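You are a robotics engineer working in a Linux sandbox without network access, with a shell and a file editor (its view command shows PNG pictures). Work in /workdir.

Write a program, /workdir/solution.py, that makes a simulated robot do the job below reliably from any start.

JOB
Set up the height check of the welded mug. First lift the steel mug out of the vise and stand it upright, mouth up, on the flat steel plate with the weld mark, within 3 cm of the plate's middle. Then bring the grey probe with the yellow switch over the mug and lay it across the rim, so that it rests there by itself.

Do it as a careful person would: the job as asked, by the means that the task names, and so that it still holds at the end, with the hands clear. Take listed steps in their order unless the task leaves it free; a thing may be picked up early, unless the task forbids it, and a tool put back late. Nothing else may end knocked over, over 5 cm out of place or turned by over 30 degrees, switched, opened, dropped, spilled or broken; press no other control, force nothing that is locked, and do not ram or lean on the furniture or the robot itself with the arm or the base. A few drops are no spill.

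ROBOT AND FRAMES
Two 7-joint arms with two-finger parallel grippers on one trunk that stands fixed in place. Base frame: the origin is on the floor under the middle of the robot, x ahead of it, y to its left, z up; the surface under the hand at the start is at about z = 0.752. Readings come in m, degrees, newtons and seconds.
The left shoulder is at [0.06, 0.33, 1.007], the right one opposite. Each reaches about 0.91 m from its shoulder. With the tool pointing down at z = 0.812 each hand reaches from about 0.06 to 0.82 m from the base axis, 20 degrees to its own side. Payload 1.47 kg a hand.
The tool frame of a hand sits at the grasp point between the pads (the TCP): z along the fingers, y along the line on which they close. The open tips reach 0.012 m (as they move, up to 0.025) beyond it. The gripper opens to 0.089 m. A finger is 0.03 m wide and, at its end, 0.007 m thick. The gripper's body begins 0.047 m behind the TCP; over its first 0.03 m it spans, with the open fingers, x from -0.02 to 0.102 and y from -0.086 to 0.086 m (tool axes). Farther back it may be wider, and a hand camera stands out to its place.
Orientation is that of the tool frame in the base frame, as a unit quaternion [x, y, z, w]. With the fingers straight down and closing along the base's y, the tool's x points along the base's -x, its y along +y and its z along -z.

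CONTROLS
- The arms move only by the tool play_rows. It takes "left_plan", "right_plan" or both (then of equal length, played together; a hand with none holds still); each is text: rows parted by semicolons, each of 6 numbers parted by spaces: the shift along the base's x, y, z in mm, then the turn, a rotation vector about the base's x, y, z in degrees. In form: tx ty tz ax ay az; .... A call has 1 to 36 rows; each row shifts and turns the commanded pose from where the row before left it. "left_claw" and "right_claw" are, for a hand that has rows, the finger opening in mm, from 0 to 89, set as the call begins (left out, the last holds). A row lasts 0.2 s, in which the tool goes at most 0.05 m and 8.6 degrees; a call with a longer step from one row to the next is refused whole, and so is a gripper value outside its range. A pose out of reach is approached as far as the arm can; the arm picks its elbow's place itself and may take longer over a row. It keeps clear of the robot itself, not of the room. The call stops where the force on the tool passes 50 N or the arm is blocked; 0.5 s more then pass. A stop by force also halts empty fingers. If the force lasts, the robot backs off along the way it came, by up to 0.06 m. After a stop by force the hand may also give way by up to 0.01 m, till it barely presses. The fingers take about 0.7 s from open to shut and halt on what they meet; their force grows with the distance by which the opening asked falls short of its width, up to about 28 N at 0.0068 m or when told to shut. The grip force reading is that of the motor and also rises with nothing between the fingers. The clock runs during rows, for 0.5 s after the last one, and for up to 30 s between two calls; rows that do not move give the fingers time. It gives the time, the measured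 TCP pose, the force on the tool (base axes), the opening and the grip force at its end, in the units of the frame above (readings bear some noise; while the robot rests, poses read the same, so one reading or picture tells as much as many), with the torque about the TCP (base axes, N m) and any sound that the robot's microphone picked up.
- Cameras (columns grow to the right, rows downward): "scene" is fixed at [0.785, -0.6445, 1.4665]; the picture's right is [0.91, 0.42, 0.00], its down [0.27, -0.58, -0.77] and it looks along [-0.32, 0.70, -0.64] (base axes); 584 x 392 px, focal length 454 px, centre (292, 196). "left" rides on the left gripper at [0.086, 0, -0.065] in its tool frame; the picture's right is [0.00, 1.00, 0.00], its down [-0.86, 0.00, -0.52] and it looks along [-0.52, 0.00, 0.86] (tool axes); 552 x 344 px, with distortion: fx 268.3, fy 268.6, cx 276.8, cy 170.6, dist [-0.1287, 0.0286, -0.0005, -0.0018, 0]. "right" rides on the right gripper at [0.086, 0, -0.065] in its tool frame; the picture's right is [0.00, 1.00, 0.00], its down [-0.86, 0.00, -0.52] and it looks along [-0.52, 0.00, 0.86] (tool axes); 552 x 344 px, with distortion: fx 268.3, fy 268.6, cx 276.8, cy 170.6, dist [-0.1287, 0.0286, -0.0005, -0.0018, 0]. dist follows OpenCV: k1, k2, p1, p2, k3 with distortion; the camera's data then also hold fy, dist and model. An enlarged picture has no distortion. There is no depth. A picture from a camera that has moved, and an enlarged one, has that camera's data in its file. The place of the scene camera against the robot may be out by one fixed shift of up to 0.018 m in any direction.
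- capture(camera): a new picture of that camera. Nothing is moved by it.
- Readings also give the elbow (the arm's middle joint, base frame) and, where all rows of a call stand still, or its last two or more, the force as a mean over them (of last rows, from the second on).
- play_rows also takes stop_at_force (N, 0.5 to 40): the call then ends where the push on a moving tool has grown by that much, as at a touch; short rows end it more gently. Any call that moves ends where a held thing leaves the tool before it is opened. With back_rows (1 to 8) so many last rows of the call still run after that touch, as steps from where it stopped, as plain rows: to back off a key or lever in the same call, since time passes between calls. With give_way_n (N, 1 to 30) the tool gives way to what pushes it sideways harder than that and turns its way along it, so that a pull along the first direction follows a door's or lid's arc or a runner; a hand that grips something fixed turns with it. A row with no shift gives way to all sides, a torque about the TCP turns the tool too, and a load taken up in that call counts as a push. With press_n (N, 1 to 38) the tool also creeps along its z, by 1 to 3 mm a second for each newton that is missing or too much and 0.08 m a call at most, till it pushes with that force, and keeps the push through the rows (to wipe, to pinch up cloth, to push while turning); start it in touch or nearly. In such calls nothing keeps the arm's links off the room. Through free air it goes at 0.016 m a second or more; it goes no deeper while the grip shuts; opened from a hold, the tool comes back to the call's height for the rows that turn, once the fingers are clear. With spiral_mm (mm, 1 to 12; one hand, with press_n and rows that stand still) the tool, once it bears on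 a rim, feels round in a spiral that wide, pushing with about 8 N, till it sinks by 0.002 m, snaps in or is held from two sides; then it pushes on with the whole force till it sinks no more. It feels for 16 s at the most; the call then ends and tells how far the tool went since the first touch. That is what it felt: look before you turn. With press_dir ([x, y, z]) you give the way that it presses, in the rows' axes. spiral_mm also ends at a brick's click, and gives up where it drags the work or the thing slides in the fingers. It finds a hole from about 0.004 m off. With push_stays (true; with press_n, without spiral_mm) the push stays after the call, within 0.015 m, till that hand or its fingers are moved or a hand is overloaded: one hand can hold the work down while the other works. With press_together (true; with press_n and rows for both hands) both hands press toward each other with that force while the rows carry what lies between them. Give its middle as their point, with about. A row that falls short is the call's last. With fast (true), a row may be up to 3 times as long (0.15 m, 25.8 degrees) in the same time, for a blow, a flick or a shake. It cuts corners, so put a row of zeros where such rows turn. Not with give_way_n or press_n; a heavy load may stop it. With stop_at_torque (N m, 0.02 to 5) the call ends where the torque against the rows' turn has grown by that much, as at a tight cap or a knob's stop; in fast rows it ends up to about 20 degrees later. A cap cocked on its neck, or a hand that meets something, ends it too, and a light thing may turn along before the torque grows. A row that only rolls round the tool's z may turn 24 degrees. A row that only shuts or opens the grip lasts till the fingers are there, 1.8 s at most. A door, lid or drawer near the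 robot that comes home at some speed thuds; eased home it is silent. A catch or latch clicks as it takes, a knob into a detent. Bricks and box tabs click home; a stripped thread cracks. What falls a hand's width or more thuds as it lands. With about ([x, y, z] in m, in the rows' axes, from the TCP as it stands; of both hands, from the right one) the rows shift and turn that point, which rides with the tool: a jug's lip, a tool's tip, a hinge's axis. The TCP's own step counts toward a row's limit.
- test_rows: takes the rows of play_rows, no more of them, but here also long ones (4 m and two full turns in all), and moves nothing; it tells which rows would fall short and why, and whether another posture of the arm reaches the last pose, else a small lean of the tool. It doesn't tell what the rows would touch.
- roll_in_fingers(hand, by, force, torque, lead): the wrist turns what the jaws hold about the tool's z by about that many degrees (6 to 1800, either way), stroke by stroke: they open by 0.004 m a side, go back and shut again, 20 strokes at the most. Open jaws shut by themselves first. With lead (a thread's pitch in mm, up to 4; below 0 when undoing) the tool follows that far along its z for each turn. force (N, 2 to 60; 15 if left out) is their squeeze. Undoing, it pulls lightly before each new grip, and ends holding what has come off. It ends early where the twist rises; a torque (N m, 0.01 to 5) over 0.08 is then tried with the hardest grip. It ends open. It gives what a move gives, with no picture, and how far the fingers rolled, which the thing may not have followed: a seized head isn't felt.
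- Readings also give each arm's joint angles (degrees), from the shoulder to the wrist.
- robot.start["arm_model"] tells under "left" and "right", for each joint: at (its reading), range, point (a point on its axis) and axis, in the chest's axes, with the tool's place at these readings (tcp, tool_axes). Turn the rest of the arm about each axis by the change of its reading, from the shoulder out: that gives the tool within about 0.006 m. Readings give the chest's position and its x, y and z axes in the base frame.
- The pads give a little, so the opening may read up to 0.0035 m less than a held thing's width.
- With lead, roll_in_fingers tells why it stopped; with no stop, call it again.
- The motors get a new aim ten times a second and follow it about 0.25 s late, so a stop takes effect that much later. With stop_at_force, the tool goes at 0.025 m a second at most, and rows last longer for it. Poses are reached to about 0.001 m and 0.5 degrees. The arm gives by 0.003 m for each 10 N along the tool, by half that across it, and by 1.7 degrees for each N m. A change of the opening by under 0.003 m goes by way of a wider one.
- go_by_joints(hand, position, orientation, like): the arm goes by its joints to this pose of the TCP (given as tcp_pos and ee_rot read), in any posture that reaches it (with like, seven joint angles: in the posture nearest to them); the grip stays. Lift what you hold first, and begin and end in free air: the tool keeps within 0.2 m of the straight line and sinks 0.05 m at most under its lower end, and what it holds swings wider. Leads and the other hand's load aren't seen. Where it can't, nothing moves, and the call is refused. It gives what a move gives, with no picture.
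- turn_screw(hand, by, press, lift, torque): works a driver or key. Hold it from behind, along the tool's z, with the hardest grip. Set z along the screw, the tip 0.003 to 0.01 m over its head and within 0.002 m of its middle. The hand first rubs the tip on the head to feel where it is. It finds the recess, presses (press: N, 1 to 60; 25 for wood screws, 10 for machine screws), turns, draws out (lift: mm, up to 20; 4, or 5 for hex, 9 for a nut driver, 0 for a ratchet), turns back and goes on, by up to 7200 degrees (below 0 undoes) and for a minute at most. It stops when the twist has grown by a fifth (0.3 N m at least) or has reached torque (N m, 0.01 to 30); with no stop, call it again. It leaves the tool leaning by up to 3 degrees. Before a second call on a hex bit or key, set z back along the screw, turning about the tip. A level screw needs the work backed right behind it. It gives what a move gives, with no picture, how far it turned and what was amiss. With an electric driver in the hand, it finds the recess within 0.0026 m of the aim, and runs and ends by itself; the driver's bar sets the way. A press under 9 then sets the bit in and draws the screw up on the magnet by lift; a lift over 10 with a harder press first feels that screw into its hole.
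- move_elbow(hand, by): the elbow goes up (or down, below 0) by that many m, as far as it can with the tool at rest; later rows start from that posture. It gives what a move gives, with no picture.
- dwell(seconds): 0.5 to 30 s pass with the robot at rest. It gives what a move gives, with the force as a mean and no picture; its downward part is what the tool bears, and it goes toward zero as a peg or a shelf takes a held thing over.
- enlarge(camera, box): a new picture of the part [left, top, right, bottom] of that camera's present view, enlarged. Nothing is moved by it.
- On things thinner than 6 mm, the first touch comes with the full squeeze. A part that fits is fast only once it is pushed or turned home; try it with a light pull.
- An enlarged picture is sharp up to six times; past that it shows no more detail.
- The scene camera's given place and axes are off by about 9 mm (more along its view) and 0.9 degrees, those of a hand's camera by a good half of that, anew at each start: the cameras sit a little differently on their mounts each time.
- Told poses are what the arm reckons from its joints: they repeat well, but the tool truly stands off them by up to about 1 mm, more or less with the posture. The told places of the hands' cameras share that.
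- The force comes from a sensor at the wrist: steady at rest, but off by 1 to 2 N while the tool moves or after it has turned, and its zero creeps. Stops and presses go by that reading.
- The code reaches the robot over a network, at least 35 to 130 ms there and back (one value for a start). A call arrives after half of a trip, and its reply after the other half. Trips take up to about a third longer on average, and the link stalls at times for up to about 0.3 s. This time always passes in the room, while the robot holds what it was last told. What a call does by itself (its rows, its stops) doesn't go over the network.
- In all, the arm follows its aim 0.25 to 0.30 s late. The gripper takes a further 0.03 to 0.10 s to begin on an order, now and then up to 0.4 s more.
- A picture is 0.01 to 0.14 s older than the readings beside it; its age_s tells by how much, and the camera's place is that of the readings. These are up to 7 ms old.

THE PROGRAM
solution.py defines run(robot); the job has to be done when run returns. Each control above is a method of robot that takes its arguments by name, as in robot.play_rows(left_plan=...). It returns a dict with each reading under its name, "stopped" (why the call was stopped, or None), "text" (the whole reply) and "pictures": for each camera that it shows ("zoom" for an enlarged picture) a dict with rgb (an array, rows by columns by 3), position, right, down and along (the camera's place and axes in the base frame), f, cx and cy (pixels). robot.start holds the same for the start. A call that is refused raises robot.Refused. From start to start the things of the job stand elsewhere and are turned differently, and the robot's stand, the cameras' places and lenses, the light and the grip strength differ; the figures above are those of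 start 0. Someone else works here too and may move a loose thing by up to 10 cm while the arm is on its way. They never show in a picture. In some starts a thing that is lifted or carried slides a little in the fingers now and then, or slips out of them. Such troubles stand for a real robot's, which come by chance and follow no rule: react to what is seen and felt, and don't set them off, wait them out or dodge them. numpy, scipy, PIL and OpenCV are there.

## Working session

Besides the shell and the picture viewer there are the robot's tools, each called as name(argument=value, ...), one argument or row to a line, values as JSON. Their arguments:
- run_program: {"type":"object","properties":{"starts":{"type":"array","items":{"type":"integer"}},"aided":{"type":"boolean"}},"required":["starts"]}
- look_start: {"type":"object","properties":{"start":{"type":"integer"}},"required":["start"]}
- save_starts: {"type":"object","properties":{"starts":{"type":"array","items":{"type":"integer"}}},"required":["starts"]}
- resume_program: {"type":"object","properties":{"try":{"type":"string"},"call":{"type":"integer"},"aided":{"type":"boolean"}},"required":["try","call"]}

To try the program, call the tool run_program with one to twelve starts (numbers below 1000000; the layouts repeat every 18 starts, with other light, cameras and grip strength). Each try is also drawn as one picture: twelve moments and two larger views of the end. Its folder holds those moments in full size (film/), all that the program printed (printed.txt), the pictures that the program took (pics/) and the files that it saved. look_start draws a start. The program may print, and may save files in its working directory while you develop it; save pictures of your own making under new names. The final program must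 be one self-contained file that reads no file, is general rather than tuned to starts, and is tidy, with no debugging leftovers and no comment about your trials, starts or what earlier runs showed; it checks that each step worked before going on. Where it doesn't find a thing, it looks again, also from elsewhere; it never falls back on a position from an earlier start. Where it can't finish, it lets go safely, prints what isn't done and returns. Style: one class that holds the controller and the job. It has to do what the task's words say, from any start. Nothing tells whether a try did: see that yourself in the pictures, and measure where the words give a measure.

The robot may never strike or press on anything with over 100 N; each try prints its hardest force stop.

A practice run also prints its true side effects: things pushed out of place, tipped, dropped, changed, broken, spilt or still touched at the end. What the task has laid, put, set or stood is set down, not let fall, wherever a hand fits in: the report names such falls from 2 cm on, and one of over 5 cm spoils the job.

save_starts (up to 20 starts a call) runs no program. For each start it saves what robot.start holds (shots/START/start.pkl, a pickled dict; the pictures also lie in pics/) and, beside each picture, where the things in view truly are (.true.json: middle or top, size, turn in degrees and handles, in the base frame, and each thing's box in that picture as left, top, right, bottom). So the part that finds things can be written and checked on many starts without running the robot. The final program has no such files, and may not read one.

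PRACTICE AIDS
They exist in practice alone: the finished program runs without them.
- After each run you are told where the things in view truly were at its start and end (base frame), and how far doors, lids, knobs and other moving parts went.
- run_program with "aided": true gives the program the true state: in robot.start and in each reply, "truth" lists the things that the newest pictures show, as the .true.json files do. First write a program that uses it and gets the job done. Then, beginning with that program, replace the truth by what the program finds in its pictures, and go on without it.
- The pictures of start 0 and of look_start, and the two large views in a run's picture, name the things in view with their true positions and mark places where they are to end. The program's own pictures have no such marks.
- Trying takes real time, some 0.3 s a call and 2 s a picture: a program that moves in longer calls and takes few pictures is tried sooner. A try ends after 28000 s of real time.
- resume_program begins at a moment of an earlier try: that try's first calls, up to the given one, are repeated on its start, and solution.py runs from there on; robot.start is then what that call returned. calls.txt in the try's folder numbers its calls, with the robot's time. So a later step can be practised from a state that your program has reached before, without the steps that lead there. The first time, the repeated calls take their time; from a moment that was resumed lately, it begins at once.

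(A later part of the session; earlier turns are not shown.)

View /tmp/m3.png

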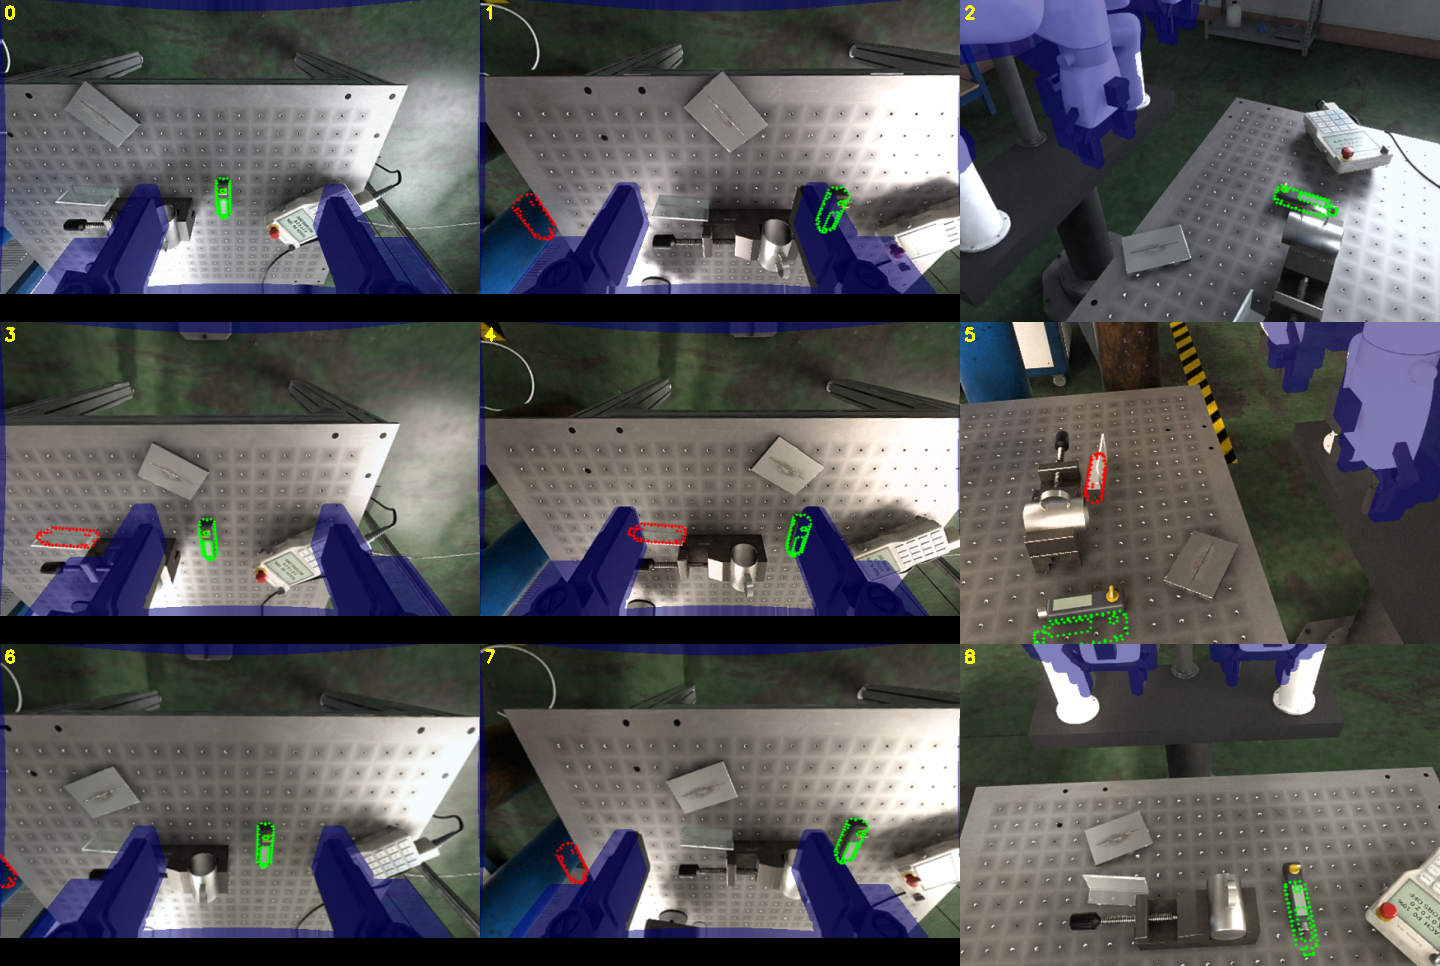

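```bash
cd /workdir/dev && wc -l s0_head.py s1_eyes.py s2_arms.py s3_job.py && cat build.sh && cat s0_head.py
```

```text
  312 s0_head.py
  438 s1_eyes.py
  198 s2_arms.py
  264 s3_job.py
 1212 total
#!/bin/bash
# build.sh [dev]
cd /workdir/dev; cat s0_head.py s1_eyes.py s2_arms.py s3_job.py > ../solution.py
if [ -n "$1" ]; then cat tail.py >> ../solution.py; for f in "${@:2}"; do cat $f >> ../solution.py; done; fi
python -c "compile(open('/workdir/solution.py').read(),'s','exec')" && wc -l ../solution.py
"""Stand the steel mug on the weld test plate and lay the height probe across its rim.

Things are found by matching their outlines in several pictures at once, after the cameras have
been trued on the hole grid of the table. Poses are 4 x 4 matrices in the base frame; lengths are
in metres and angles in degrees.
"""
import functools
import heapq
import itertools
from types import SimpleNamespace

import cv2
import numpy as np
from scipy.spatial import KDTree
from scipy.spatial.transform import Rotation

X, Y, Z = np.eye(3)
NONE = np.zeros(3)
HANDS = {"left": 1, "right": -1}
CARRIED = ("probe", "mug")

TABLE = 0.752
HOLE_PITCH = 0.05
PLATE = np.array([0.140, 0.100, 0.012])     # frame: middle, x along the weld
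PROBE = np.array([0.135, 0.040, 0.030])     # frame: middle of the body, x to the nose, z to the display
MUG_RADIUS, MUG_HEIGHT = 0.035, 0.110       # frame: middle of the body, z to the mouth, x to the handle
HANDLE_REACH, HANDLE_WIDTH = 0.074, 0.015
PROBE_BALANCE = 0.008                       # from the middle of its body toward the nose
TIPPED_ROLL = 38                            # from level; less than that at which it balances on an edge
PLATE_TOP = TABLE + PLATE[2]
RIM = PLATE_TOP + MUG_HEIGHT
VISE_TOP = TABLE + 0.092
VISE_AXIS = TABLE + 0.0845                  # height of the mug's axis in the vise
VISE_OVERHANG = 0.020                       # of the mug's mouth, before the jaws

CLUTTER_TOP = TABLE + 0.105                 # what else stands on the table is lower than this
SAFE_HEIGHT = TABLE + 0.280                 # for moves by joints
APPROACH = 0.08
FULLY_OPEN = 0.089
PLATE_TOLERANCE, RIM_TOLERANCE = 0.020, 0.016
ROUNDS = 16

EDGE_BINS = 12                              # channels of a feature map: edge directions, then these
YELLOW, SLATE, VISIBLE = range(EDGE_BINS, EDGE_BINS + 3)
BORDER = 16                                 # pixels by which a drawn outline may be slid over a map


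def unit(v):
    v = np.asarray(v)
    return v / (np.linalg.norm(v, axis=-1, keepdims=True) + 1e-9)


def shift(offset):
    pose = np.eye(4)
    pose[:3, 3] = offset
    return pose


def turn(axis, degrees):
    return nudge(np.r_[NONE, np.radians(degrees) * unit(axis)])


def nudge(steps):
    """Poses from rows of a shift and a rotation vector in radians."""
    steps = np.asarray(steps, float)
    poses = np.zeros(steps.shape[:-1] + (4, 4))
    poses[..., :3, :3] = Rotation.from_rotvec(steps[..., 3:]).as_matrix()
    poses[..., :3, 3] = steps[..., :3]
    poses[..., 3, 3] = 1
    return poses


def frame(origin, z, x):
    """The pose with this z axis whose x axis is nearest to x."""
    pose, z = shift(origin), unit(z)
    y = unit(np.cross(z, x))
    pose[:3, :3] = np.column_stack([np.cross(y, z), y, z])
    return pose


def place(pose, points):
    return points @ pose[:3, :3].T + pose[:3, 3]


def between(a, b):
    """The shift and the rotation vector (degrees), in base axes, that lead from pose a to pose b."""
    return b[:3, 3] - a[:3, 3], Rotation.from_matrix(b[:3, :3] @ a[:3, :3].T).as_rotvec(degrees=True)


def apart(a, b):
    """The distance and the angle between two poses."""
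    return tuple(np.linalg.norm(part) for part in between(a, b))


def beside(a, b):
    """The level distance between two poses."""
    return np.linalg.norm(a[:2, 3] - b[:2, 3])


def blend(a, b, shifted, turned):
    """Pose a, shifted and turned by these shares of the way to pose b."""
    offset, rotation = between(a, b)
    return shift(a[:3, 3] + shifted * offset) @ nudge(np.r_[NONE, turned * np.radians(rotation)]) @ shift(-a[:3, 3]) @ a


def glide(poses, pace, swing):
    """The path through the poses, in steps of at most this length and angle."""
    path = [poses[0]]
    for a, b in zip(poses, poses[1:]):
        distance, angle = apart(a, b)
        count = int(max(distance / pace, angle / swing)) + 1
        path += [blend(a, b, k / count, k / count) for k in range(1, count + 1)]
    return path


def headings(pose, step, low=0, high=360):
    """The pose turned about the vertical through its origin."""
    origin = shift(pose[:3, 3])
    return [origin @ turn(Z, angle) @ np.linalg.inv(origin) @ pose for angle in range(low, high, step)]


def pinhole(fx, fy, centre):
    return np.array([[fx, 0, centre[0]], [0, fy, centre[1]], [0, 0, 1]])


def lattice(*axes):
    return np.array(list(itertools.product(*axes)), float)


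def block(low, high):
    """Points spread through a box."""
    return lattice(*np.linspace(low, high, 3).T)


def ball(centre, radius):
    return centre + radius * unit(block([-1] * 3, [1] * 3))


def ring(count, first=0.0, last=360.0):
    """Pairs of the outward and the forward direction along an arc about z."""
    angles = np.radians(first + (np.arange(count) + 0.5) * (last - first) / count)
    return [(X * np.cos(a) + Y * np.sin(a), Y * np.cos(a) - X * np.sin(a)) for a in angles]


def mark(point, along=X, faces=NONE, backs=NONE, swell=0.0, weight=1.0, channel=-1, margin=0.0):
    """One sample of an outline, in sight where the normal `faces` is turned to the eye (less
    `margin`) and `backs` away from it. On a round surface it lies `swell` beside its point."""
    return np.r_[point, along, faces, backs, swell, weight, channel, margin].astype(np.float32)


def stroke(a, b, **kind):
    count = max(2, round(np.linalg.norm(b - a) / 0.01))
    return [mark(a + (b - a) * (i + 0.5) / count, unit(b - a), **kind) for i in range(count)]


def rectangle(middle, half_x, half_y, **kind):
    corners = [middle + [sx * half_x, sy * half_y, 0] for sx, sy in ((1, 1), (-1, 1), (-1, -1), (1, -1))]
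    return [m for i in range(4) for m in stroke(corners[i - 1], corners[i], **kind)]


def plate_outline():
    half = PLATE / 2
    marks = rectangle(half[2] * Z, half[0], half[1])
    for side, along in ((X, Y), (-X, Y), (Y, X), (-Y, X)):
        foot = (side - Z) * half
        marks += stroke(foot - along * half, foot + along * half, faces=side, margin=-0.3, weight=0.4)
    return np.array(marks + stroke(half[2] * Z - 0.045 * X, half[2] * Z + 0.045 * X, weight=0.6))


def probe_outline():
    rounding = 0.004
    core = PROBE / 2 - rounding
    top = PROBE[2] / 2
    marks = []
    for faces, backs in itertools.permutations((X, -X, Y, -Y, Z, -Z), 2):
        if faces @ backs == 0:
            middle, along = (faces + backs) * core, np.cross(faces, backs)
            ends = middle - along * core, middle + along * core
            marks += stroke(*ends, faces=faces, backs=backs, swell=rounding)
            marks += stroke(*ends, faces=faces, backs=backs, swell=0.001, channel=SLATE, weight=0.8)[1::2]
    marks += rectangle(np.array([0.0245, 0, top]), 0.034, 0.0115, faces=Z, margin=-0.15, weight=1.5)
    marks += [mark([-0.048, 0, top + 0.005] + 0.007 * out, faces=Z, margin=0.5, channel=YELLOW, weight=3.0)
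              for out, _ in ring(6)]
    marks += [mark((faces + x * X) * PROBE / 2, faces=faces, margin=-0.2, channel=SLATE, weight=2.0)
              for faces in (-Z, Y, -Y) for x in (-0.85, -0.7, 0.7, 0.85)]
    nose, tip = PROBE[0] / 2 * X, (PROBE[0] / 2 + 0.016) * X
    marks += [m for a, b in ((nose, tip), (tip, nose)) for m in stroke(a, b, faces=X, margin=0.6, swell=0.009, weight=2.0)]
    marks += [mark(tip + 0.009 * out[[2, 0, 1]], along[[2, 0, 1]], faces=out[[2, 0, 1]]) for out, along in ring(10)]
    return np.array(marks)


def pendant_outline():
    """The teach pendant, which is only kept clear of. Frame: on the table under its display, y to its stop button."""
    face = 0.058 * Z
    marks = rectangle(face, 0.064, 0.042, weight=1.5) + rectangle(face - 0.112 * Y, 0.064, 0.062)
    for side in (1, -1):
        marks += stroke(face + [side * 0.080, -0.050, 0], face + [side * 0.080, 0.080, 0])
    marks += [mark([0.056, 0.064, 0.069] + 0.014 * out, faces=out, channel=YELLOW, weight=3.0) for out, _ in ring(6)]
    return np.array(marks)


def mug_outline(handle):
    half, rounding = MUG_HEIGHT / 2, 0.004
    marks = []
    for out, along in ring(24):
        rim = (MUG_RADIUS - 0.0005) * out + half * Z
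        marks += [mark(rim, along, faces=Z, weight=1.5), mark(rim, along, faces=out, backs=Z, weight=1.5)]
        foot = (MUG_RADIUS - rounding) * out - (half - rounding) * Z
        marks += [mark(foot, along, faces=out, backs=-Z, swell=rounding),
                  mark(foot, -along, faces=-Z, backs=out, swell=rounding)]
    for end in (1, -1):
        marks += stroke(-end * (half - rounding) * Z, end * (half - rounding) * Z, swell=MUG_RADIUS, weight=0.8)
    if handle:
        bow = 0.0265
        for side, (out, along) in itertools.product((1, -1), ring(9, -105, 105)):
            point = [HANDLE_REACH - bow + bow * out[0], side * HANDLE_WIDTH / 2, 0.002 + bow * out[1]]
            marks.append(mark(point, along[[0, 2, 1]], faces=X, margin=0.6, weight=0.7))
    return np.array(marks)


OUTLINES = {"plate": plate_outline(), "probe": probe_outline(), "pendant": pendant_outline(),
            "mug": mug_outline(handle=True), "cup": mug_outline(handle=False)}
SOLIDS = {
    "plate": [block(-PLATE / 2, PLATE / 2)],
    "probe": [block(-PROBE / 2, PROBE / 2), block([-0.060, -0.012, 0.015], [-0.036, 0.012, 0.030]),
              block([0.067, -0.008, -0.008], [0.084, 0.008, 0.008])],
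    "mug": [np.array([MUG_RADIUS * out + z * MUG_HEIGHT * Z for out, _ in ring(16) for z in (-0.5, 0, 0.5)]),
            block([MUG_RADIUS, -HANDLE_WIDTH / 2, -0.024], [HANDLE_REACH, HANDLE_WIDTH / 2, 0.028])],
    "vise": [block([TABLE - VISE_AXIS, low, -0.055], [top, high, MUG_HEIGHT / 2 - VISE_OVERHANG])
             for low, high, top in ((-0.28, -0.036, VISE_TOP - VISE_AXIS), (0.036, 0.06, VISE_TOP - VISE_AXIS),
                                    (-0.06, 0.06, -MUG_RADIUS))],
    "pendant": [block([-0.082, -0.055, 0], [0.088, 0.085, 0.067]), block([-0.066, -0.176, 0], [0.066, -0.055, 0.062]),
                block([0.036, 0.044, 0.067], [0.076, 0.084, 0.095]), block([-0.07, 0.054, 0.067], [-0.044, 0.08, 0.085])]}


def spacing(points, solids):
    """The least distance of the points from the box about a solid; either may be a stack."""
    low, high = solids.min(axis=-2, keepdims=True), solids.max(axis=-2, keepdims=True)
    return np.linalg.norm(points - np.clip(points, low, high), axis=-1).min(axis=-1)


@functools.cache
def hand_solids(gap):
    """Point sets in the tool frame: two fingertips, two knuckles, two links, body, camera, wrist."""
    tip = fingertip(gap)
    parts = [([-0.015, 0, -0.015], [0.015, 0.008, tip]), ([-0.015, 0, -0.047], [0.015, 0.020, tip - 0.030]),
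             ([-0.020, -gap / 2, -0.090], [0.020, 0.040, -0.047])]
    solids = [(block(low, high) + gap / 2 * Y) * [1, side, 1] for low, high in parts for side in (1, -1)]
    return np.array(solids + [block([-0.038, -0.050, -0.160], [0.038, 0.050, -0.075]),
                              block([0.065, -0.025, -0.110], [0.102, 0.025, -0.047]),
                              block([-0.045, -0.045, -0.290], [0.045, 0.045, -0.160])])


def fingertip(gap):
    """How far the tips reach beyond the TCP at this opening."""
    return 0.025 - 0.013 * (gap / FULLY_OPEN) ** 3


def finger_reach(gap, lean):
    """How far the leading corner of the tips is beyond the TCP, along a line at this angle to the tool."""
    return fingertip(gap) * np.cos(np.radians(lean)) + 0.015 * np.sin(np.radians(lean))


def lowest(name, pose):
    """The height of the lowest point of a thing's body."""
    return place(pose, SOLIDS[name][0])[:, 2].min()


def resting(name, pose, height=TABLE):
    """The pose, raised or lowered until the thing touches this height."""
    return shift((height - lowest(name, pose)) * Z) @ pose


def usual_rests(name):
    """The poses in which a thing lies flat, wherever on the table that may be."""
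    if name == "plate":
        return [headings(resting(name, np.eye(4)), 10, high=180)]
    if name == "pendant":
        return [headings(resting(name, np.eye(4)), 6)]
    if name == "probe":
        turns = [turn(X, roll) for roll in (0, 90, -90)] + [turn(Y, 9) @ turn(X, 180)]
        return [headings(resting(name, pose, TABLE + 0.002), 10) for pose in turns]
    return [headings(frame(VISE_AXIS * Z, -X, Z), 10, -80, 90), [resting(name, np.eye(4), TABLE + 0.006)],
            headings(resting(name, frame(NONE, X, Z), TABLE + 0.003), 10)]


def odd_rests(name):
    """The poses in which a fallen thing may lean on something or lie on the vise."""
    if name == "probe":
        turns = [turn(Y, pitch) @ turn(X, roll) for roll in (0, 90, 180, -90) for pitch in (0, 15, -15, 35, -35, 65, -65)]
        level = turns[::7]
    else:
        turns = [turn(Y, pitch) for pitch in range(-165, -10, 15)]
        level = [frame(NONE, -X, Z)]
    raised = [resting(name, pose, height) for pose in level for height in (VISE_AXIS - MUG_RADIUS, VISE_TOP)]
    return [sum((headings(pose, 15) for pose in poses), []) for poses in ([resting(name, pose) for pose in turns], raised)]


def levelled(name, pose):
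    """The pose made exactly level on the surface that the thing rests on, or None if it doesn't."""
    if name == "mug" and abs(pose[2, 2]) < 0.7:
        pose = frame(pose[:3, 3], pose[:3, 2], Z)
    axis = np.abs(pose[2, :3]).argmax()
    up = pose[:3, axis] * np.sign(pose[2, axis])
    if up[2] < np.cos(np.radians(4.5)) or (name == "probe" and pose[2, 2] < -0.7):
        return None
    pose = shift(pose[:3, 3]) @ nudge(np.r_[NONE, np.cross(up, Z)]) @ shift(-pose[:3, 3]) @ pose
    surfaces = [TABLE, PLATE_TOP, VISE_AXIS - MUG_RADIUS, VISE_TOP, RIM] if name in CARRIED else [TABLE]
    height = min(surfaces, key=lambda height: abs(height - lowest(name, pose)))
    return resting(name, pose, height) if abs(height - lowest(name, pose)) < 0.006 else None
```

```bash
cd /workdir/dev && cat s1_eyes.py
```

```text
class HeightCheck:
    """The controller and the job."""

    def __init__(self, robot):
        self.robot = robot
        self.state = dict(robot.start)
        self.chain = {hand: self.read_chain(hand) for hand in HANDS}
        self.command = {hand: self.tool(hand) for hand in HANDS}
        self.mounts = {camera: np.zeros(6) for camera in (*HANDS, "scene")}
        self.grid = None
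        self.grid_views = []
        self.scene_registered = False
        self.bare = None                    # holes seen, where the table is bare
        self.first_views = {camera: self.make_view(camera, robot.start["pictures"][camera]) for camera in self.mounts}
        self.lens_on_tool = {hand: np.linalg.inv(self.tool(hand)) @ self.first_views[hand].told for hand in HANDS}
        self.known = {}                     # where each thing was last seen
        self.vise = None                    # frame: the mug's first place, z to its mouth, x up
        self.mug_touched = False
        self.load = None                    # what a hand holds
        self.set_down = set()               # things that a hand has put where they are
        self.fallen = set()                 # things that have slipped, and may lie askew
        self.setbacks = 0
        self.random = np.random.default_rng(0)

    # ------------------------------------------------------------------ readings

    def call(self, control, **arguments):
        reply = getattr(self.robot, control)(**arguments)
        self.state.update(reply)
        return reply

    def tool(self, hand):
        pose = shift(self.state[hand + "_tcp_pos"])
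        pose[:3, :3] = Rotation.from_quat(self.state[hand + "_ee_rot"]).as_matrix()
        return pose

    def gap(self, hand):
        return self.state[hand + "_finger_gap"]

    def joints(self, hand):
        return np.radians(self.state[hand + "_joint angles"])

    def read_chain(self, hand):
        model = self.state["arm_model"][hand]
        axes = np.array(self.state["chest axes"])
        chest = frame(self.state["chest position"], axes[2], axes[0])
        low, high = np.radians(model["range"]).T
        return SimpleNamespace(
            at=np.radians(model["at"]), low=low, high=high, points=place(chest, np.array(model["point"])),
            axes=unit(model["axis"]) @ chest[:3, :3].T,
            tool=chest @ frame(model["tcp"], model["tool_axes"][2], model["tool_axes"][0]))

    def forward(self, hand, joints):
        """The tool's pose, and a point on each joint's axis and its direction."""
        chain = self.chain[hand]
        links = nudge(np.c_[np.zeros((7, 3)), chain.axes * (joints - chain.at)[:, None]])
        links[:, :3, 3] = chain.points - np.einsum("nij,nj->ni", links[:, :3, :3], chain.points)
        links = np.array(list(itertools.accumulate(links, np.matmul)))
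        points = np.einsum("nij,nj->ni", links[:, :3, :3], chain.points) + links[:, :3, 3]
        return links[-1] @ chain.tool, points, np.einsum("nij,nj->ni", links[:, :3, :3], chain.axes)

    # ------------------------------------------------------------------ cameras

    def make_view(self, camera, picture):
        """A picture without distortion, with the robot's own parts masked out."""
        rgb, f = np.ascontiguousarray(picture["rgb"]), picture["f"]
        centre = np.array([picture["cx"], picture["cy"]]) - 0.5
        free = np.ones(rgb.shape[:2], np.uint8)
        if np.any(picture.get("dist", 0)):
            border = np.array([44, 24])
            lens = pinhole(f, picture.get("fy", f), centre)
            centre = centre + border
            size = tuple(int(n) for n in rgb.shape[1::-1] + 2 * border)
            warp = cv2.initUndistortRectifyMap(lens, np.array(picture["dist"], float), None, pinhole(f, f, centre),
                                               size, cv2.CV_32FC1)
            rgb = cv2.remap(rgb, *warp, cv2.INTER_CUBIC, borderMode=cv2.BORDER_REPLICATE)
            free = cv2.remap(free, *warp, cv2.INTER_NEAREST)
        view = SimpleNamespace(camera=camera, rgb=rgb, f=f, centre=centre, free=free, cache={},
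                               told=frame(picture["position"], picture["along"], picture["right"]))
        for hand in HANDS:
            solids = [place(self.tool(hand), solid) for solid in hand_solids(self.gap(hand))]
            if hand == camera:
                solids = solids[:4]
            else:
                points = self.forward(hand, self.joints(hand))[1][[1, 3, 4, 6]]
                solids += [np.r_[ball(a, 0.06), ball(b, 0.06)] for a, b in zip(points, points[1:])]
            self.mask(view, solids)
        return view

    def mask(self, view, solids):
        for solid in solids:
            pixels, depth = self.project(view, solid)
            if (depth > 0.01).sum() > 2:
                hull = cv2.convexHull(np.clip(pixels[depth > 0.01], -9000, 9000).astype(np.int32))
                cv2.fillConvexPoly(view.free, hull, 0)
                cv2.polylines(view.free, [hull], True, 0, 7)

    def eye(self, view):
        return view.told @ nudge(self.mounts[view.camera])

    def project(self, view, points):
        eye = self.eye(view)
        local = (points - eye[:3, 3]) @ eye[:3, :3]
        return view.centre + view.f * local[..., :2] / np.maximum(local[..., 2:], 1e-3), local[..., 2]

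    def find_holes(self, view):
        """The rays, in the camera's frame, to the small spots on the table that may be its holes."""
        eye, step, size = self.eye(view), 0.002, (600, 1000)
        plane = np.linalg.inv(eye)[:3] @ [[step, 0, 0], [0, step, -1], [0, 0, TABLE], [0, 0, 1]]
        warp = pinhole(view.f, view.f, view.centre) @ plane
        grey = cv2.GaussianBlur(cv2.cvtColor(view.rgb, cv2.COLOR_RGB2GRAY), (0, 0), 0.5)
        top = cv2.warpPerspective(grey, warp, size, flags=cv2.INTER_LINEAR | cv2.WARP_INVERSE_MAP)
        free = cv2.warpPerspective(view.free, warp, size, flags=cv2.INTER_NEAREST | cv2.WARP_INVERSE_MAP)
        ground = cv2.medianBlur(top, 9).astype(np.float32)
        spots = cv2.GaussianBlur(np.sqrt(np.maximum(np.abs(top - ground) / (ground + 15) - 0.03, 0)), (0, 0), 1.6)
        around = cv2.circle(np.zeros((17, 17), np.uint8), (8, 8), 7, 1, 2)
        peaks = (spots == cv2.dilate(spots, np.ones((9, 9)))) & (spots > 1.8 * cv2.dilate(spots, around))
        peaks &= (spots > 0.08) & (cv2.erode(free, np.ones((13, 13))) > 0)
        near = (np.argwhere(peaks[2:-2, 2:-2])[:, None] + lattice(range(5), range(5))).astype(int)
        weights = spots[near[..., 0], near[..., 1], None] ** 2
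        middles = (near * weights).sum(axis=1) / weights.sum(axis=1)
        rays = unit(np.c_[middles[:, ::-1], np.ones(len(middles))] @ plane.T)
        return rays[(rays[:, 2] > 0) & (rays @ eye[2, :3] < -0.5)]

    @staticmethod
    def on_table(eye, rays):
        rays = rays @ eye[:3, :3].T
        return (eye[:3, 3] + rays * ((TABLE - eye[2, 3]) / rays[:, 2:]))[:, :2]

    @staticmethod
    def grid_phase(spots, angle):
        """The mean phase of spots on a hole grid turned by angle (radians), for its two axes."""
        axes = np.array([[np.cos(angle), -np.sin(angle)], [np.sin(angle), np.cos(angle)]])
        return np.exp(2j * np.pi * spots @ axes / HOLE_PITCH), axes

    def true_cameras(self, views):
        """Estimate how each camera sits on its mount, so that all holes seen so far lie on one grid."""
        for view in views:
            view = SimpleNamespace(camera=view.camera, told=view.told, f=view.f, holes=self.find_holes(view))
            if len(view.holes) < 15:
                continue
            spots = self.on_table(self.eye(view), view.holes)
            spots = spots[np.argsort(np.linalg.norm(spots - np.median(spots, axis=0), axis=1))[:40]]
            if self.grid is None and view.camera != "scene":
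                angle = max(np.radians(np.arange(0, 90, 0.5)),
                            key=lambda a: np.abs(self.grid_phase(spots, a)[0].mean(axis=0)).min())
                phase = self.grid_phase(spots, angle)[0].mean(axis=0)
                if np.abs(phase).min() > 0.5:
                    self.grid = np.r_[np.angle(phase), angle]
            if self.grid is None:
                continue
            if view.camera == "scene" and not self.mounts["scene"].any():
                phase, axes = self.grid_phase(spots, self.grid[2])
                off = np.angle(phase.mean(axis=0) * np.exp(-1j * self.grid[:2])) * HOLE_PITCH / (2 * np.pi)
                self.mounts["scene"][:3] = -view.told[:2, :3].T @ axes @ off
            self.grid_views.append(view)
        if self.grid_views:
            self.fit_grid()

    def fit_grid(self):
        cameras = list(self.mounts)
        spread = np.r_[[9.0] * 3, np.ravel([[0.02] * 3 + [0.02] * 3 if camera == "scene"
                                            else [0.004] * 3 + [0.007] * 3 for camera in cameras])]

        def misses(values):
            mounts, rows = dict(zip(cameras, nudge(values[3:].reshape(-1, 6)))), []
            for view in self.grid_views:
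                eye = view.told @ mounts[view.camera]
                spots = self.on_table(eye, view.holes)
                off = np.angle(self.grid_phase(spots, values[2])[0] * np.exp(-1j * values[:2]))
                far = np.linalg.norm(spots - eye[:2, 3], axis=1, keepdims=True) ** 2 / (eye[2, 3] - TABLE)
                rows.append(off * HOLE_PITCH / (2 * np.pi) / (0.001 + (far + eye[2, 3] - TABLE) / view.f))
            return np.concatenate(rows)

        values = np.r_[self.grid, np.ravel([self.mounts[camera] for camera in cameras])]
        for tolerance in (4, 4, 3, 2, 2, 1, 1, 0.7, 0.7):
            now = misses(values)
            slopes = np.array([(misses(values + 1e-7 * e) - now).ravel() * 1e7 for e in np.eye(len(values))]).T
            weights = np.repeat(1 / (1 + (now ** 2).sum(axis=1) / tolerance ** 2) ** 2, 2)
            pull = np.r_[NONE, values[3:]] / spread ** 2
            values -= np.linalg.solve(slopes.T * weights @ slopes + np.diag(spread ** -2),
                                      slopes.T @ (weights * now.ravel()) + pull)
        self.grid = values[:3]
        self.mounts = dict(zip(cameras, values[3:].reshape(-1, 6)))
        spots = np.concatenate([self.on_table(self.eye(view), view.holes) for view in self.grid_views])
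        self.bare = KDTree(spots[np.linalg.norm(misses(values), axis=1) < 1])

    def register_scene(self, view):
        """The grid places the scene camera only up to whole pitches; the things found settle that."""
        steps = lattice(range(-2, 3), range(-2, 3), [0]) * HOLE_PITCH @ turn(Z, np.degrees(self.grid[2]))[:3, :3].T
        fits = sum(self.score(name, nudge(np.c_[steps, 0 * steps]) @ pose, [view], 0.006)[:, 0]
                   for name, pose in self.known.items())
        self.mounts["scene"][:3] -= steps[np.argmax(fits)] @ view.told[:3, :3]
        self.scene_registered = True

    def look(self, camera, point=None, radius=0.17):
        """A new view: the whole picture, or enlarged about the point. None where that is out of sight."""
        if point is not None:
            first = self.robot.start["pictures"][camera]
            told = self.first_views[camera].told if camera == "scene" else self.tool(camera) @ self.lens_on_tool[camera]
            local = place(np.linalg.inv(told), point)
            size = np.array(first["rgb"].shape[1::-1])
            middle = [first["cx"], first["cy"]] + first["f"] * local[:2] / max(local[2], 1e-3)
            half = size / size[1] * first["f"] * radius / np.linalg.norm(local)
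            if np.any(np.abs(middle - size / 2) > size / 2 + 0.3 * half):
                return None
            if half[1] < 0.4 * size[1]:
                middle = np.clip(middle, half, size - half)
                box = np.r_[middle - half, middle + half].astype(int).tolist()
                return self.make_view(camera, self.call("enlarge", camera=camera, box=box)["pictures"]["zoom"])
        view = self.make_view(camera, self.call("capture", camera=camera)["pictures"][camera])
        self.true_cameras([view])
        return view

    def look_at(self, point=None):
        cameras = ("scene", *HANDS) if self.scene_registered else HANDS
        return [view for view in (self.look(camera, point) for camera in cameras) if view]

    # ------------------------------------------------------------------ matching outlines

    @staticmethod
    def features(view, shrink):
        """For each pixel, the strength of straight edges of each direction, how yellow and how slate grey it is."""
        rgb = cv2.resize(view.rgb, None, fx=1 / shrink, fy=1 / shrink, interpolation=cv2.INTER_AREA)
        red, green, blue = cv2.split(cv2.GaussianBlur(rgb.astype(np.float32), (0, 0), 0.6))
        yellow = (np.minimum(red, green) - blue - np.abs(red - 1.25 * green)) / (red + green + blue + 30)
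        cool = cv2.GaussianBlur((blue - red) / (blue + red + 20), (0, 0), 1.2)
        usual = np.median(cool[np.abs(green - 130) <= max(90, np.abs(green - 130).min())])
        slate = np.clip((cool - usual - 0.015) / 0.03, 0, 1) * np.clip((200 - green) / 40, 0, 1)
        light = np.log(red + green + blue + 60)
        dx, dy = cv2.Scharr(light, -1, 1, 0) / 32, cv2.Scharr(light, -1, 0, 1) / 32
        square = dx * dx + dy * dy + 1e-10
        ys, xs = np.mgrid[-5:6, -5:6]
        layers = []
        for angle in np.arange(EDGE_BINS, dtype=np.float32) * np.pi / EDGE_BINS:
            cos, sin = np.cos(angle), np.sin(angle)
            edge = dy * cos - dx * sin
            edge *= np.square(edge * edge / square)
            line = np.exp(-((xs * cos + ys * sin) / 3.0) ** 2 / 2 - ((ys * cos - xs * sin) / 0.5) ** 2 / 2)
            layers.append(cv2.filter2D(edge / (np.abs(edge) + 0.04), -1, line / line.sum()))
        layers += [np.clip((yellow - 0.06) / 0.1, 0, 1), slate]
        return [cv2.convertScaleAbs(layer, alpha=100) for layer in layers]

    def evidence(self, view, shrink, reach):
        """For each channel and pixel, in hundredths, how much speaks for or against a mark within reach."""
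        if shrink not in view.cache:
            view.cache[shrink] = self.features(view, shrink)
        if (shrink, reach) not in view.cache:
            free = cv2.resize(view.free, view.cache[shrink][0].shape[::-1], interpolation=cv2.INTER_NEAREST)
            layers = []
            for channel, layer in enumerate(view.cache[shrink]):
                layer = grown = layer * free
                for step in range(1, reach + 1):
                    grown = cv2.dilate(grown, cv2.getStructuringElement(step % 2, (3, 3)))
                    layer = np.maximum(layer, cv2.convertScaleAbs(grown, alpha=1 - (step / (reach + 1.5)) ** 2))
                chance = 35 if channel >= EDGE_BINS else cv2.convertScaleAbs(cv2.blur(layer, (25, 25)), alpha=0.6, beta=15)
                layers.append((layer - chance) * free)
            layers = np.array(layers + [100 * free]).view(np.int8)
            view.cache[shrink, reach] = np.pad(layers, ((0, 0), (2 * BORDER,) * 2, (2 * BORDER,) * 2))
        return view.cache[shrink, reach]

    def score(self, outline, poses, views, slack, offsets=NONE[None], channel=None):
        """How well the outline fits all views, give or take slack, for each pose moved by each offset."""
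        total = np.zeros((len(poses), len(offsets)), np.float32)
        for view in views:
            eye = self.eye(view)
            local = (np.linalg.inv(eye) @ poses).astype(np.float32)
            before = np.nonzero(local[:, 2, 3] > 0.04)[0]
            if not len(before):
                continue
            pixel = np.median(local[before, 2, 3]) / view.f
            shrink = 2 ** int(np.clip(np.log2(slack / 3 / pixel) + 0.5, 0, 3))
            evidence = self.evidence(view, shrink, min(4, int(slack / (pixel * shrink) + 0.3)))
            size, scale = np.array(evidence.shape[:0:-1])[:, None], np.float32(view.f / shrink)
            centre = ((view.centre[:, None] + 0.5) / shrink + 2 * BORDER).astype(np.float32)
            for part in np.array_split(before, len(before) // 400 + 1):
                spots, channels, weights = self.draw(outline, local[part])
                pixels = (spots * scale + centre).clip(BORDER, size - BORDER - 1).astype(np.intp)
                index = ((channel or channels) * size[1] + pixels[:, 1]) * size[0] + pixels[:, 0]
                origin = local[part, :3, 3:]
                moved = origin + (offsets @ eye[:3, :3]).T
                steps = np.rint((moved[:, :2] / moved[:, 2:] - origin[:, :2] / origin[:, 2:]) * scale)
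                steps = steps.clip(-BORDER, BORDER).astype(np.intp)
                found = evidence.take(index[:, None] + (steps[:, 1] * size[0] + steps[:, 0])[..., None])
                total[part] += (found.astype(np.float32) @ weights[..., None])[..., 0] / 100
        return total

    @staticmethod
    def draw(outline, poses):
        """The marks of an outline in poses before a camera of unit focal length: places, channels, weights."""
        marks = OUTLINES[outline].T
        swell, weight, fixed, margin = marks[12:]
        axes, origin = poses[:, :3, :3], poses[:, :3, 3:]
        spots, along = axes @ marks[:3] + origin, axes @ marks[3:6]
        lens = -(origin.transpose(0, 2, 1) @ axes)[:, 0]
        facing, backing = (lens @ normal - (marks[:3] * normal).sum(axis=0) for normal in (marks[6:9], marks[9:12]))
        outward = np.cross(spots, along, axis=1)
        distance, aside = (np.sqrt(np.einsum("nim,nim->nm", v, v)) for v in (spots, outward))
        shown = (facing + margin * distance >= 0) & (backing <= 0) & (aside > 1.2 * swell)
        spots += outward * (swell / np.sqrt(np.maximum(aside ** 2 - swell ** 2, 1e-6)))[:, None]
        spots = spots[:, :2] / np.maximum(spots[:, 2:], 0.01)
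        along = along[:, :2] - spots * along[:, 2:]
        bins = np.arctan2(along[:, 1], along[:, 0]) * (EDGE_BINS / np.pi) + (EDGE_BINS + 0.5)
        channels = np.where(fixed < 0, bins.astype(np.int8) % EDGE_BINS, fixed.astype(np.int8))
        return spots, channels, weight * shown * np.where(fixed < 0, aside / distance, 1)

    def polish(self, outline, pose, views, spread, slacks=(0.006, 0.003, 0.0012), axes=None):
        """The best fit near pose. spread: how far it may be off, along (m) and about (degrees) the axes."""
        axes = shift(pose[:3, 3]) if axes is None else axes
        spread = np.r_[spread[:3], np.radians(spread[3:])]
        rest = np.linalg.inv(axes) @ pose
        mean, scatter = np.zeros(6), np.eye(6)
        for slack in slacks:
            least = np.minimum(1, slack * np.array([1, 1, 1, 18, 18, 18]) / (spread + 1e-9))
            for round_ in range(5):
                tries = self.random.multivariate_normal(mean, scatter + np.diag(least ** 2) * 0.3 ** (round_ + 0.5), 150)
                fits = self.score(outline, axes @ nudge(tries * spread) @ rest, views, slack)[:, 0]
                best = tries[np.argsort(0.3 * (tries ** 2).sum(axis=1) - fits)[:15]]
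                mean, scatter = best.mean(axis=0), np.cov(best.T)
        pose = axes @ nudge(mean * spread) @ rest
        points, sighted = (float(self.score(outline, pose[None], views, slacks[-1], channel=c)[0, 0])
                           for c in (None, VISIBLE))
        return SimpleNamespace(pose=pose, points=points, sighted=sighted, quality=points / (sighted + 10))

    def search(self, outline, rests, views, places, keep=6):
        """The best separate fits of the outline in the poses `rests`, moved about the given places."""
        offsets = lattice(*[np.arange(-2, 3) * 0.008] * 2, [0])
        poses = np.array([shift(np.r_[spot, 0]) for spot in places]).reshape(-1, 1, 4, 4) @ np.array(rests)
        poses = poses.reshape(-1, 4, 4)
        fits = self.score(outline, poses, views, 0.006, offsets)
        poses[:, :3, 3] += offsets[fits.argmax(axis=1)]
        fits, found = fits.max(axis=1), []
        while len(found) < keep and fits.max(initial=0) > 0:
            best = poses[fits.argmax()].copy()
            found.append(best)
            alike = np.einsum("nij,ij->n", poses[:, :3, :3], best[:3, :3]) > 2.7
            fits[alike & (np.linalg.norm(poses[:, :3, 3] - best[:3, 3], axis=1) < 0.025)] = 0
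        return found

    # ------------------------------------------------------------------ finding things

    def fits(self, name, rests, views, places=None, keep=1):
        """Fits from the best of each group of poses at these places. One that sinks into the table counts less."""
        outline = "cup" if name == "mug" else name
        poses = rests if places is None else [pose for group in rests
                                              for pose in self.search(outline, group, views, places, keep)]
        spread = [0.006, 0.006, 0.005, 4, 4, 5] if name in CARRIED else [0.006, 0.006, 0.002, 0, 0, 5]
        fits = [self.polish(outline, pose, views, spread) for pose in poses]
        for fit in fits:
            solids = np.concatenate(SOLIDS[name][:1 if name == "mug" else None])
            fit.points -= 1000 * max(0, TABLE - 0.004 - place(fit.pose, solids)[:, 2].min())
        return fits

    def places(self, near=None, reach=None):
        """Spots on the table, all that the arms may reach or those about a pose."""
        spots = lattice(np.arange(0.16, 1.0, 0.04), np.arange(-1.0, 1.0, 0.04))
        spots = spots[(np.linalg.norm(spots, axis=1) < 1.05) & (self.bare.query(spots)[0] < 0.13)]
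        return spots if near is None else spots[np.linalg.norm(spots - near[:2, 3], axis=1) < reach]

    def find(self, name, views, near, reach=0.14):
        """The best fit of a thing in close views of the place where it is expected, or None."""
        expected = self.fits(name, [near], views)[0]
        expected.points *= 1.25
        fits = [expected] + self.fits(name, usual_rests(name), views, self.places(near, reach), 2)
        if name in CARRIED and max(fit.quality for fit in fits) < (0.24 if name in self.fallen else 0.10):
            fits += self.fits(name, odd_rests(name), views, self.places(near, reach), 4)
        fit = max(fits, key=lambda fit: fit.points)
        self.note(name, fits, views)
        points, quality = (12, 0.10) if fit is expected and name in self.known else (16, 0.15)
        if fit.points < points or fit.quality < quality:
            return None
        level = levelled(name, fit.pose)
        if level is not None:
            fit.pose = self.polish("cup" if name == "mug" else name, level, views, [0.003, 0.003, 0, 0, 0, 2]).pose
        if name == "mug":
            spins = np.array([fit.pose @ turn(Z, angle) for angle in range(0, 360, 4)])
            spins = spins[spins[:, 2, 3] + HANDLE_REACH * spins[:, 2, 0] > TABLE]
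            fit.pose = spins[self.score("mug", spins, views, 0.003)[:, 0].argmax()]
        return fit

    def note(self, name, fits, views):
        pass

    def seek(self, name, views, near=None):
        """Search whole pictures for a thing, and look closely at the likeliest places."""
        guesses = self.fits(name, usual_rests(name), views, self.places(near, 0.4), 3)
        self.note("seek " + name, guesses, views)
        tried, found = [], []
        for guess in sorted(guesses, key=lambda fit: -fit.points):
            if len(tried) < 3 and all(beside(guess.pose, pose) > 0.06 for pose in tried):
                tried.append(guess.pose)
                fit = self.find(name, self.look_at(guess.pose[:3, 3]), guess.pose, 0.08)
                found += [fit] if fit else []
                if fit and fit.quality > 0.22:
                    break
        return max(found, key=lambda fit: fit.quality, default=None)

    def locate(self, name, views):
        """Bring what is known of a thing up to date. Where it has moved, look until two looks agree."""
        for _ in range(6):
            last = self.known[name]
            fit = self.find(name, views, last)
            if not fit:
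                del self.known[name]
                fit = self.seek(name, self.look_at(), last)
            self.expect(fit, f"the {name} is not where it was")
            self.known[name] = fit.pose
            if beside(last, fit.pose) < 0.005:
                return
            views = self.look_at(fit.pose[:3, 3])
        raise RuntimeError(f"the {name} doesn't stay in one place")

    def survey(self):
        """Check on the things that are known and seek the others, from new places till all are found."""
        views = [] if self.setbacks else [self.first_views[hand] for hand in HANDS]
        for aims in ((0.0, 0.0), (0.45, -0.45), (0.25, 0.25), (-0.25, -0.25)):
            for hand, aim in zip(HANDS, aims):
                self.watch(hand, [[0.6, aim, TABLE]])
            views = self.look_at() + views[:2]
            if self.bare is None:
                continue
            for name in ("plate", "probe", "mug"):
                last = self.known.get(name)
                fit = last is not None and self.find(name, self.look_at(last[:3, 3]), last)
                if not fit:
                    self.known.pop(name, None)
                    fit = self.seek(name, views)
                if fit:
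                    self.known[name] = fit.pose
                if self.known and not self.scene_registered:
                    views.append(self.look("scene"))
                    self.register_scene(views[-1])
            for view in self.first_views.values():
                view.cache.clear()
            if len(self.known) == 3:
                return
        raise RuntimeError("not all things are in sight")
```

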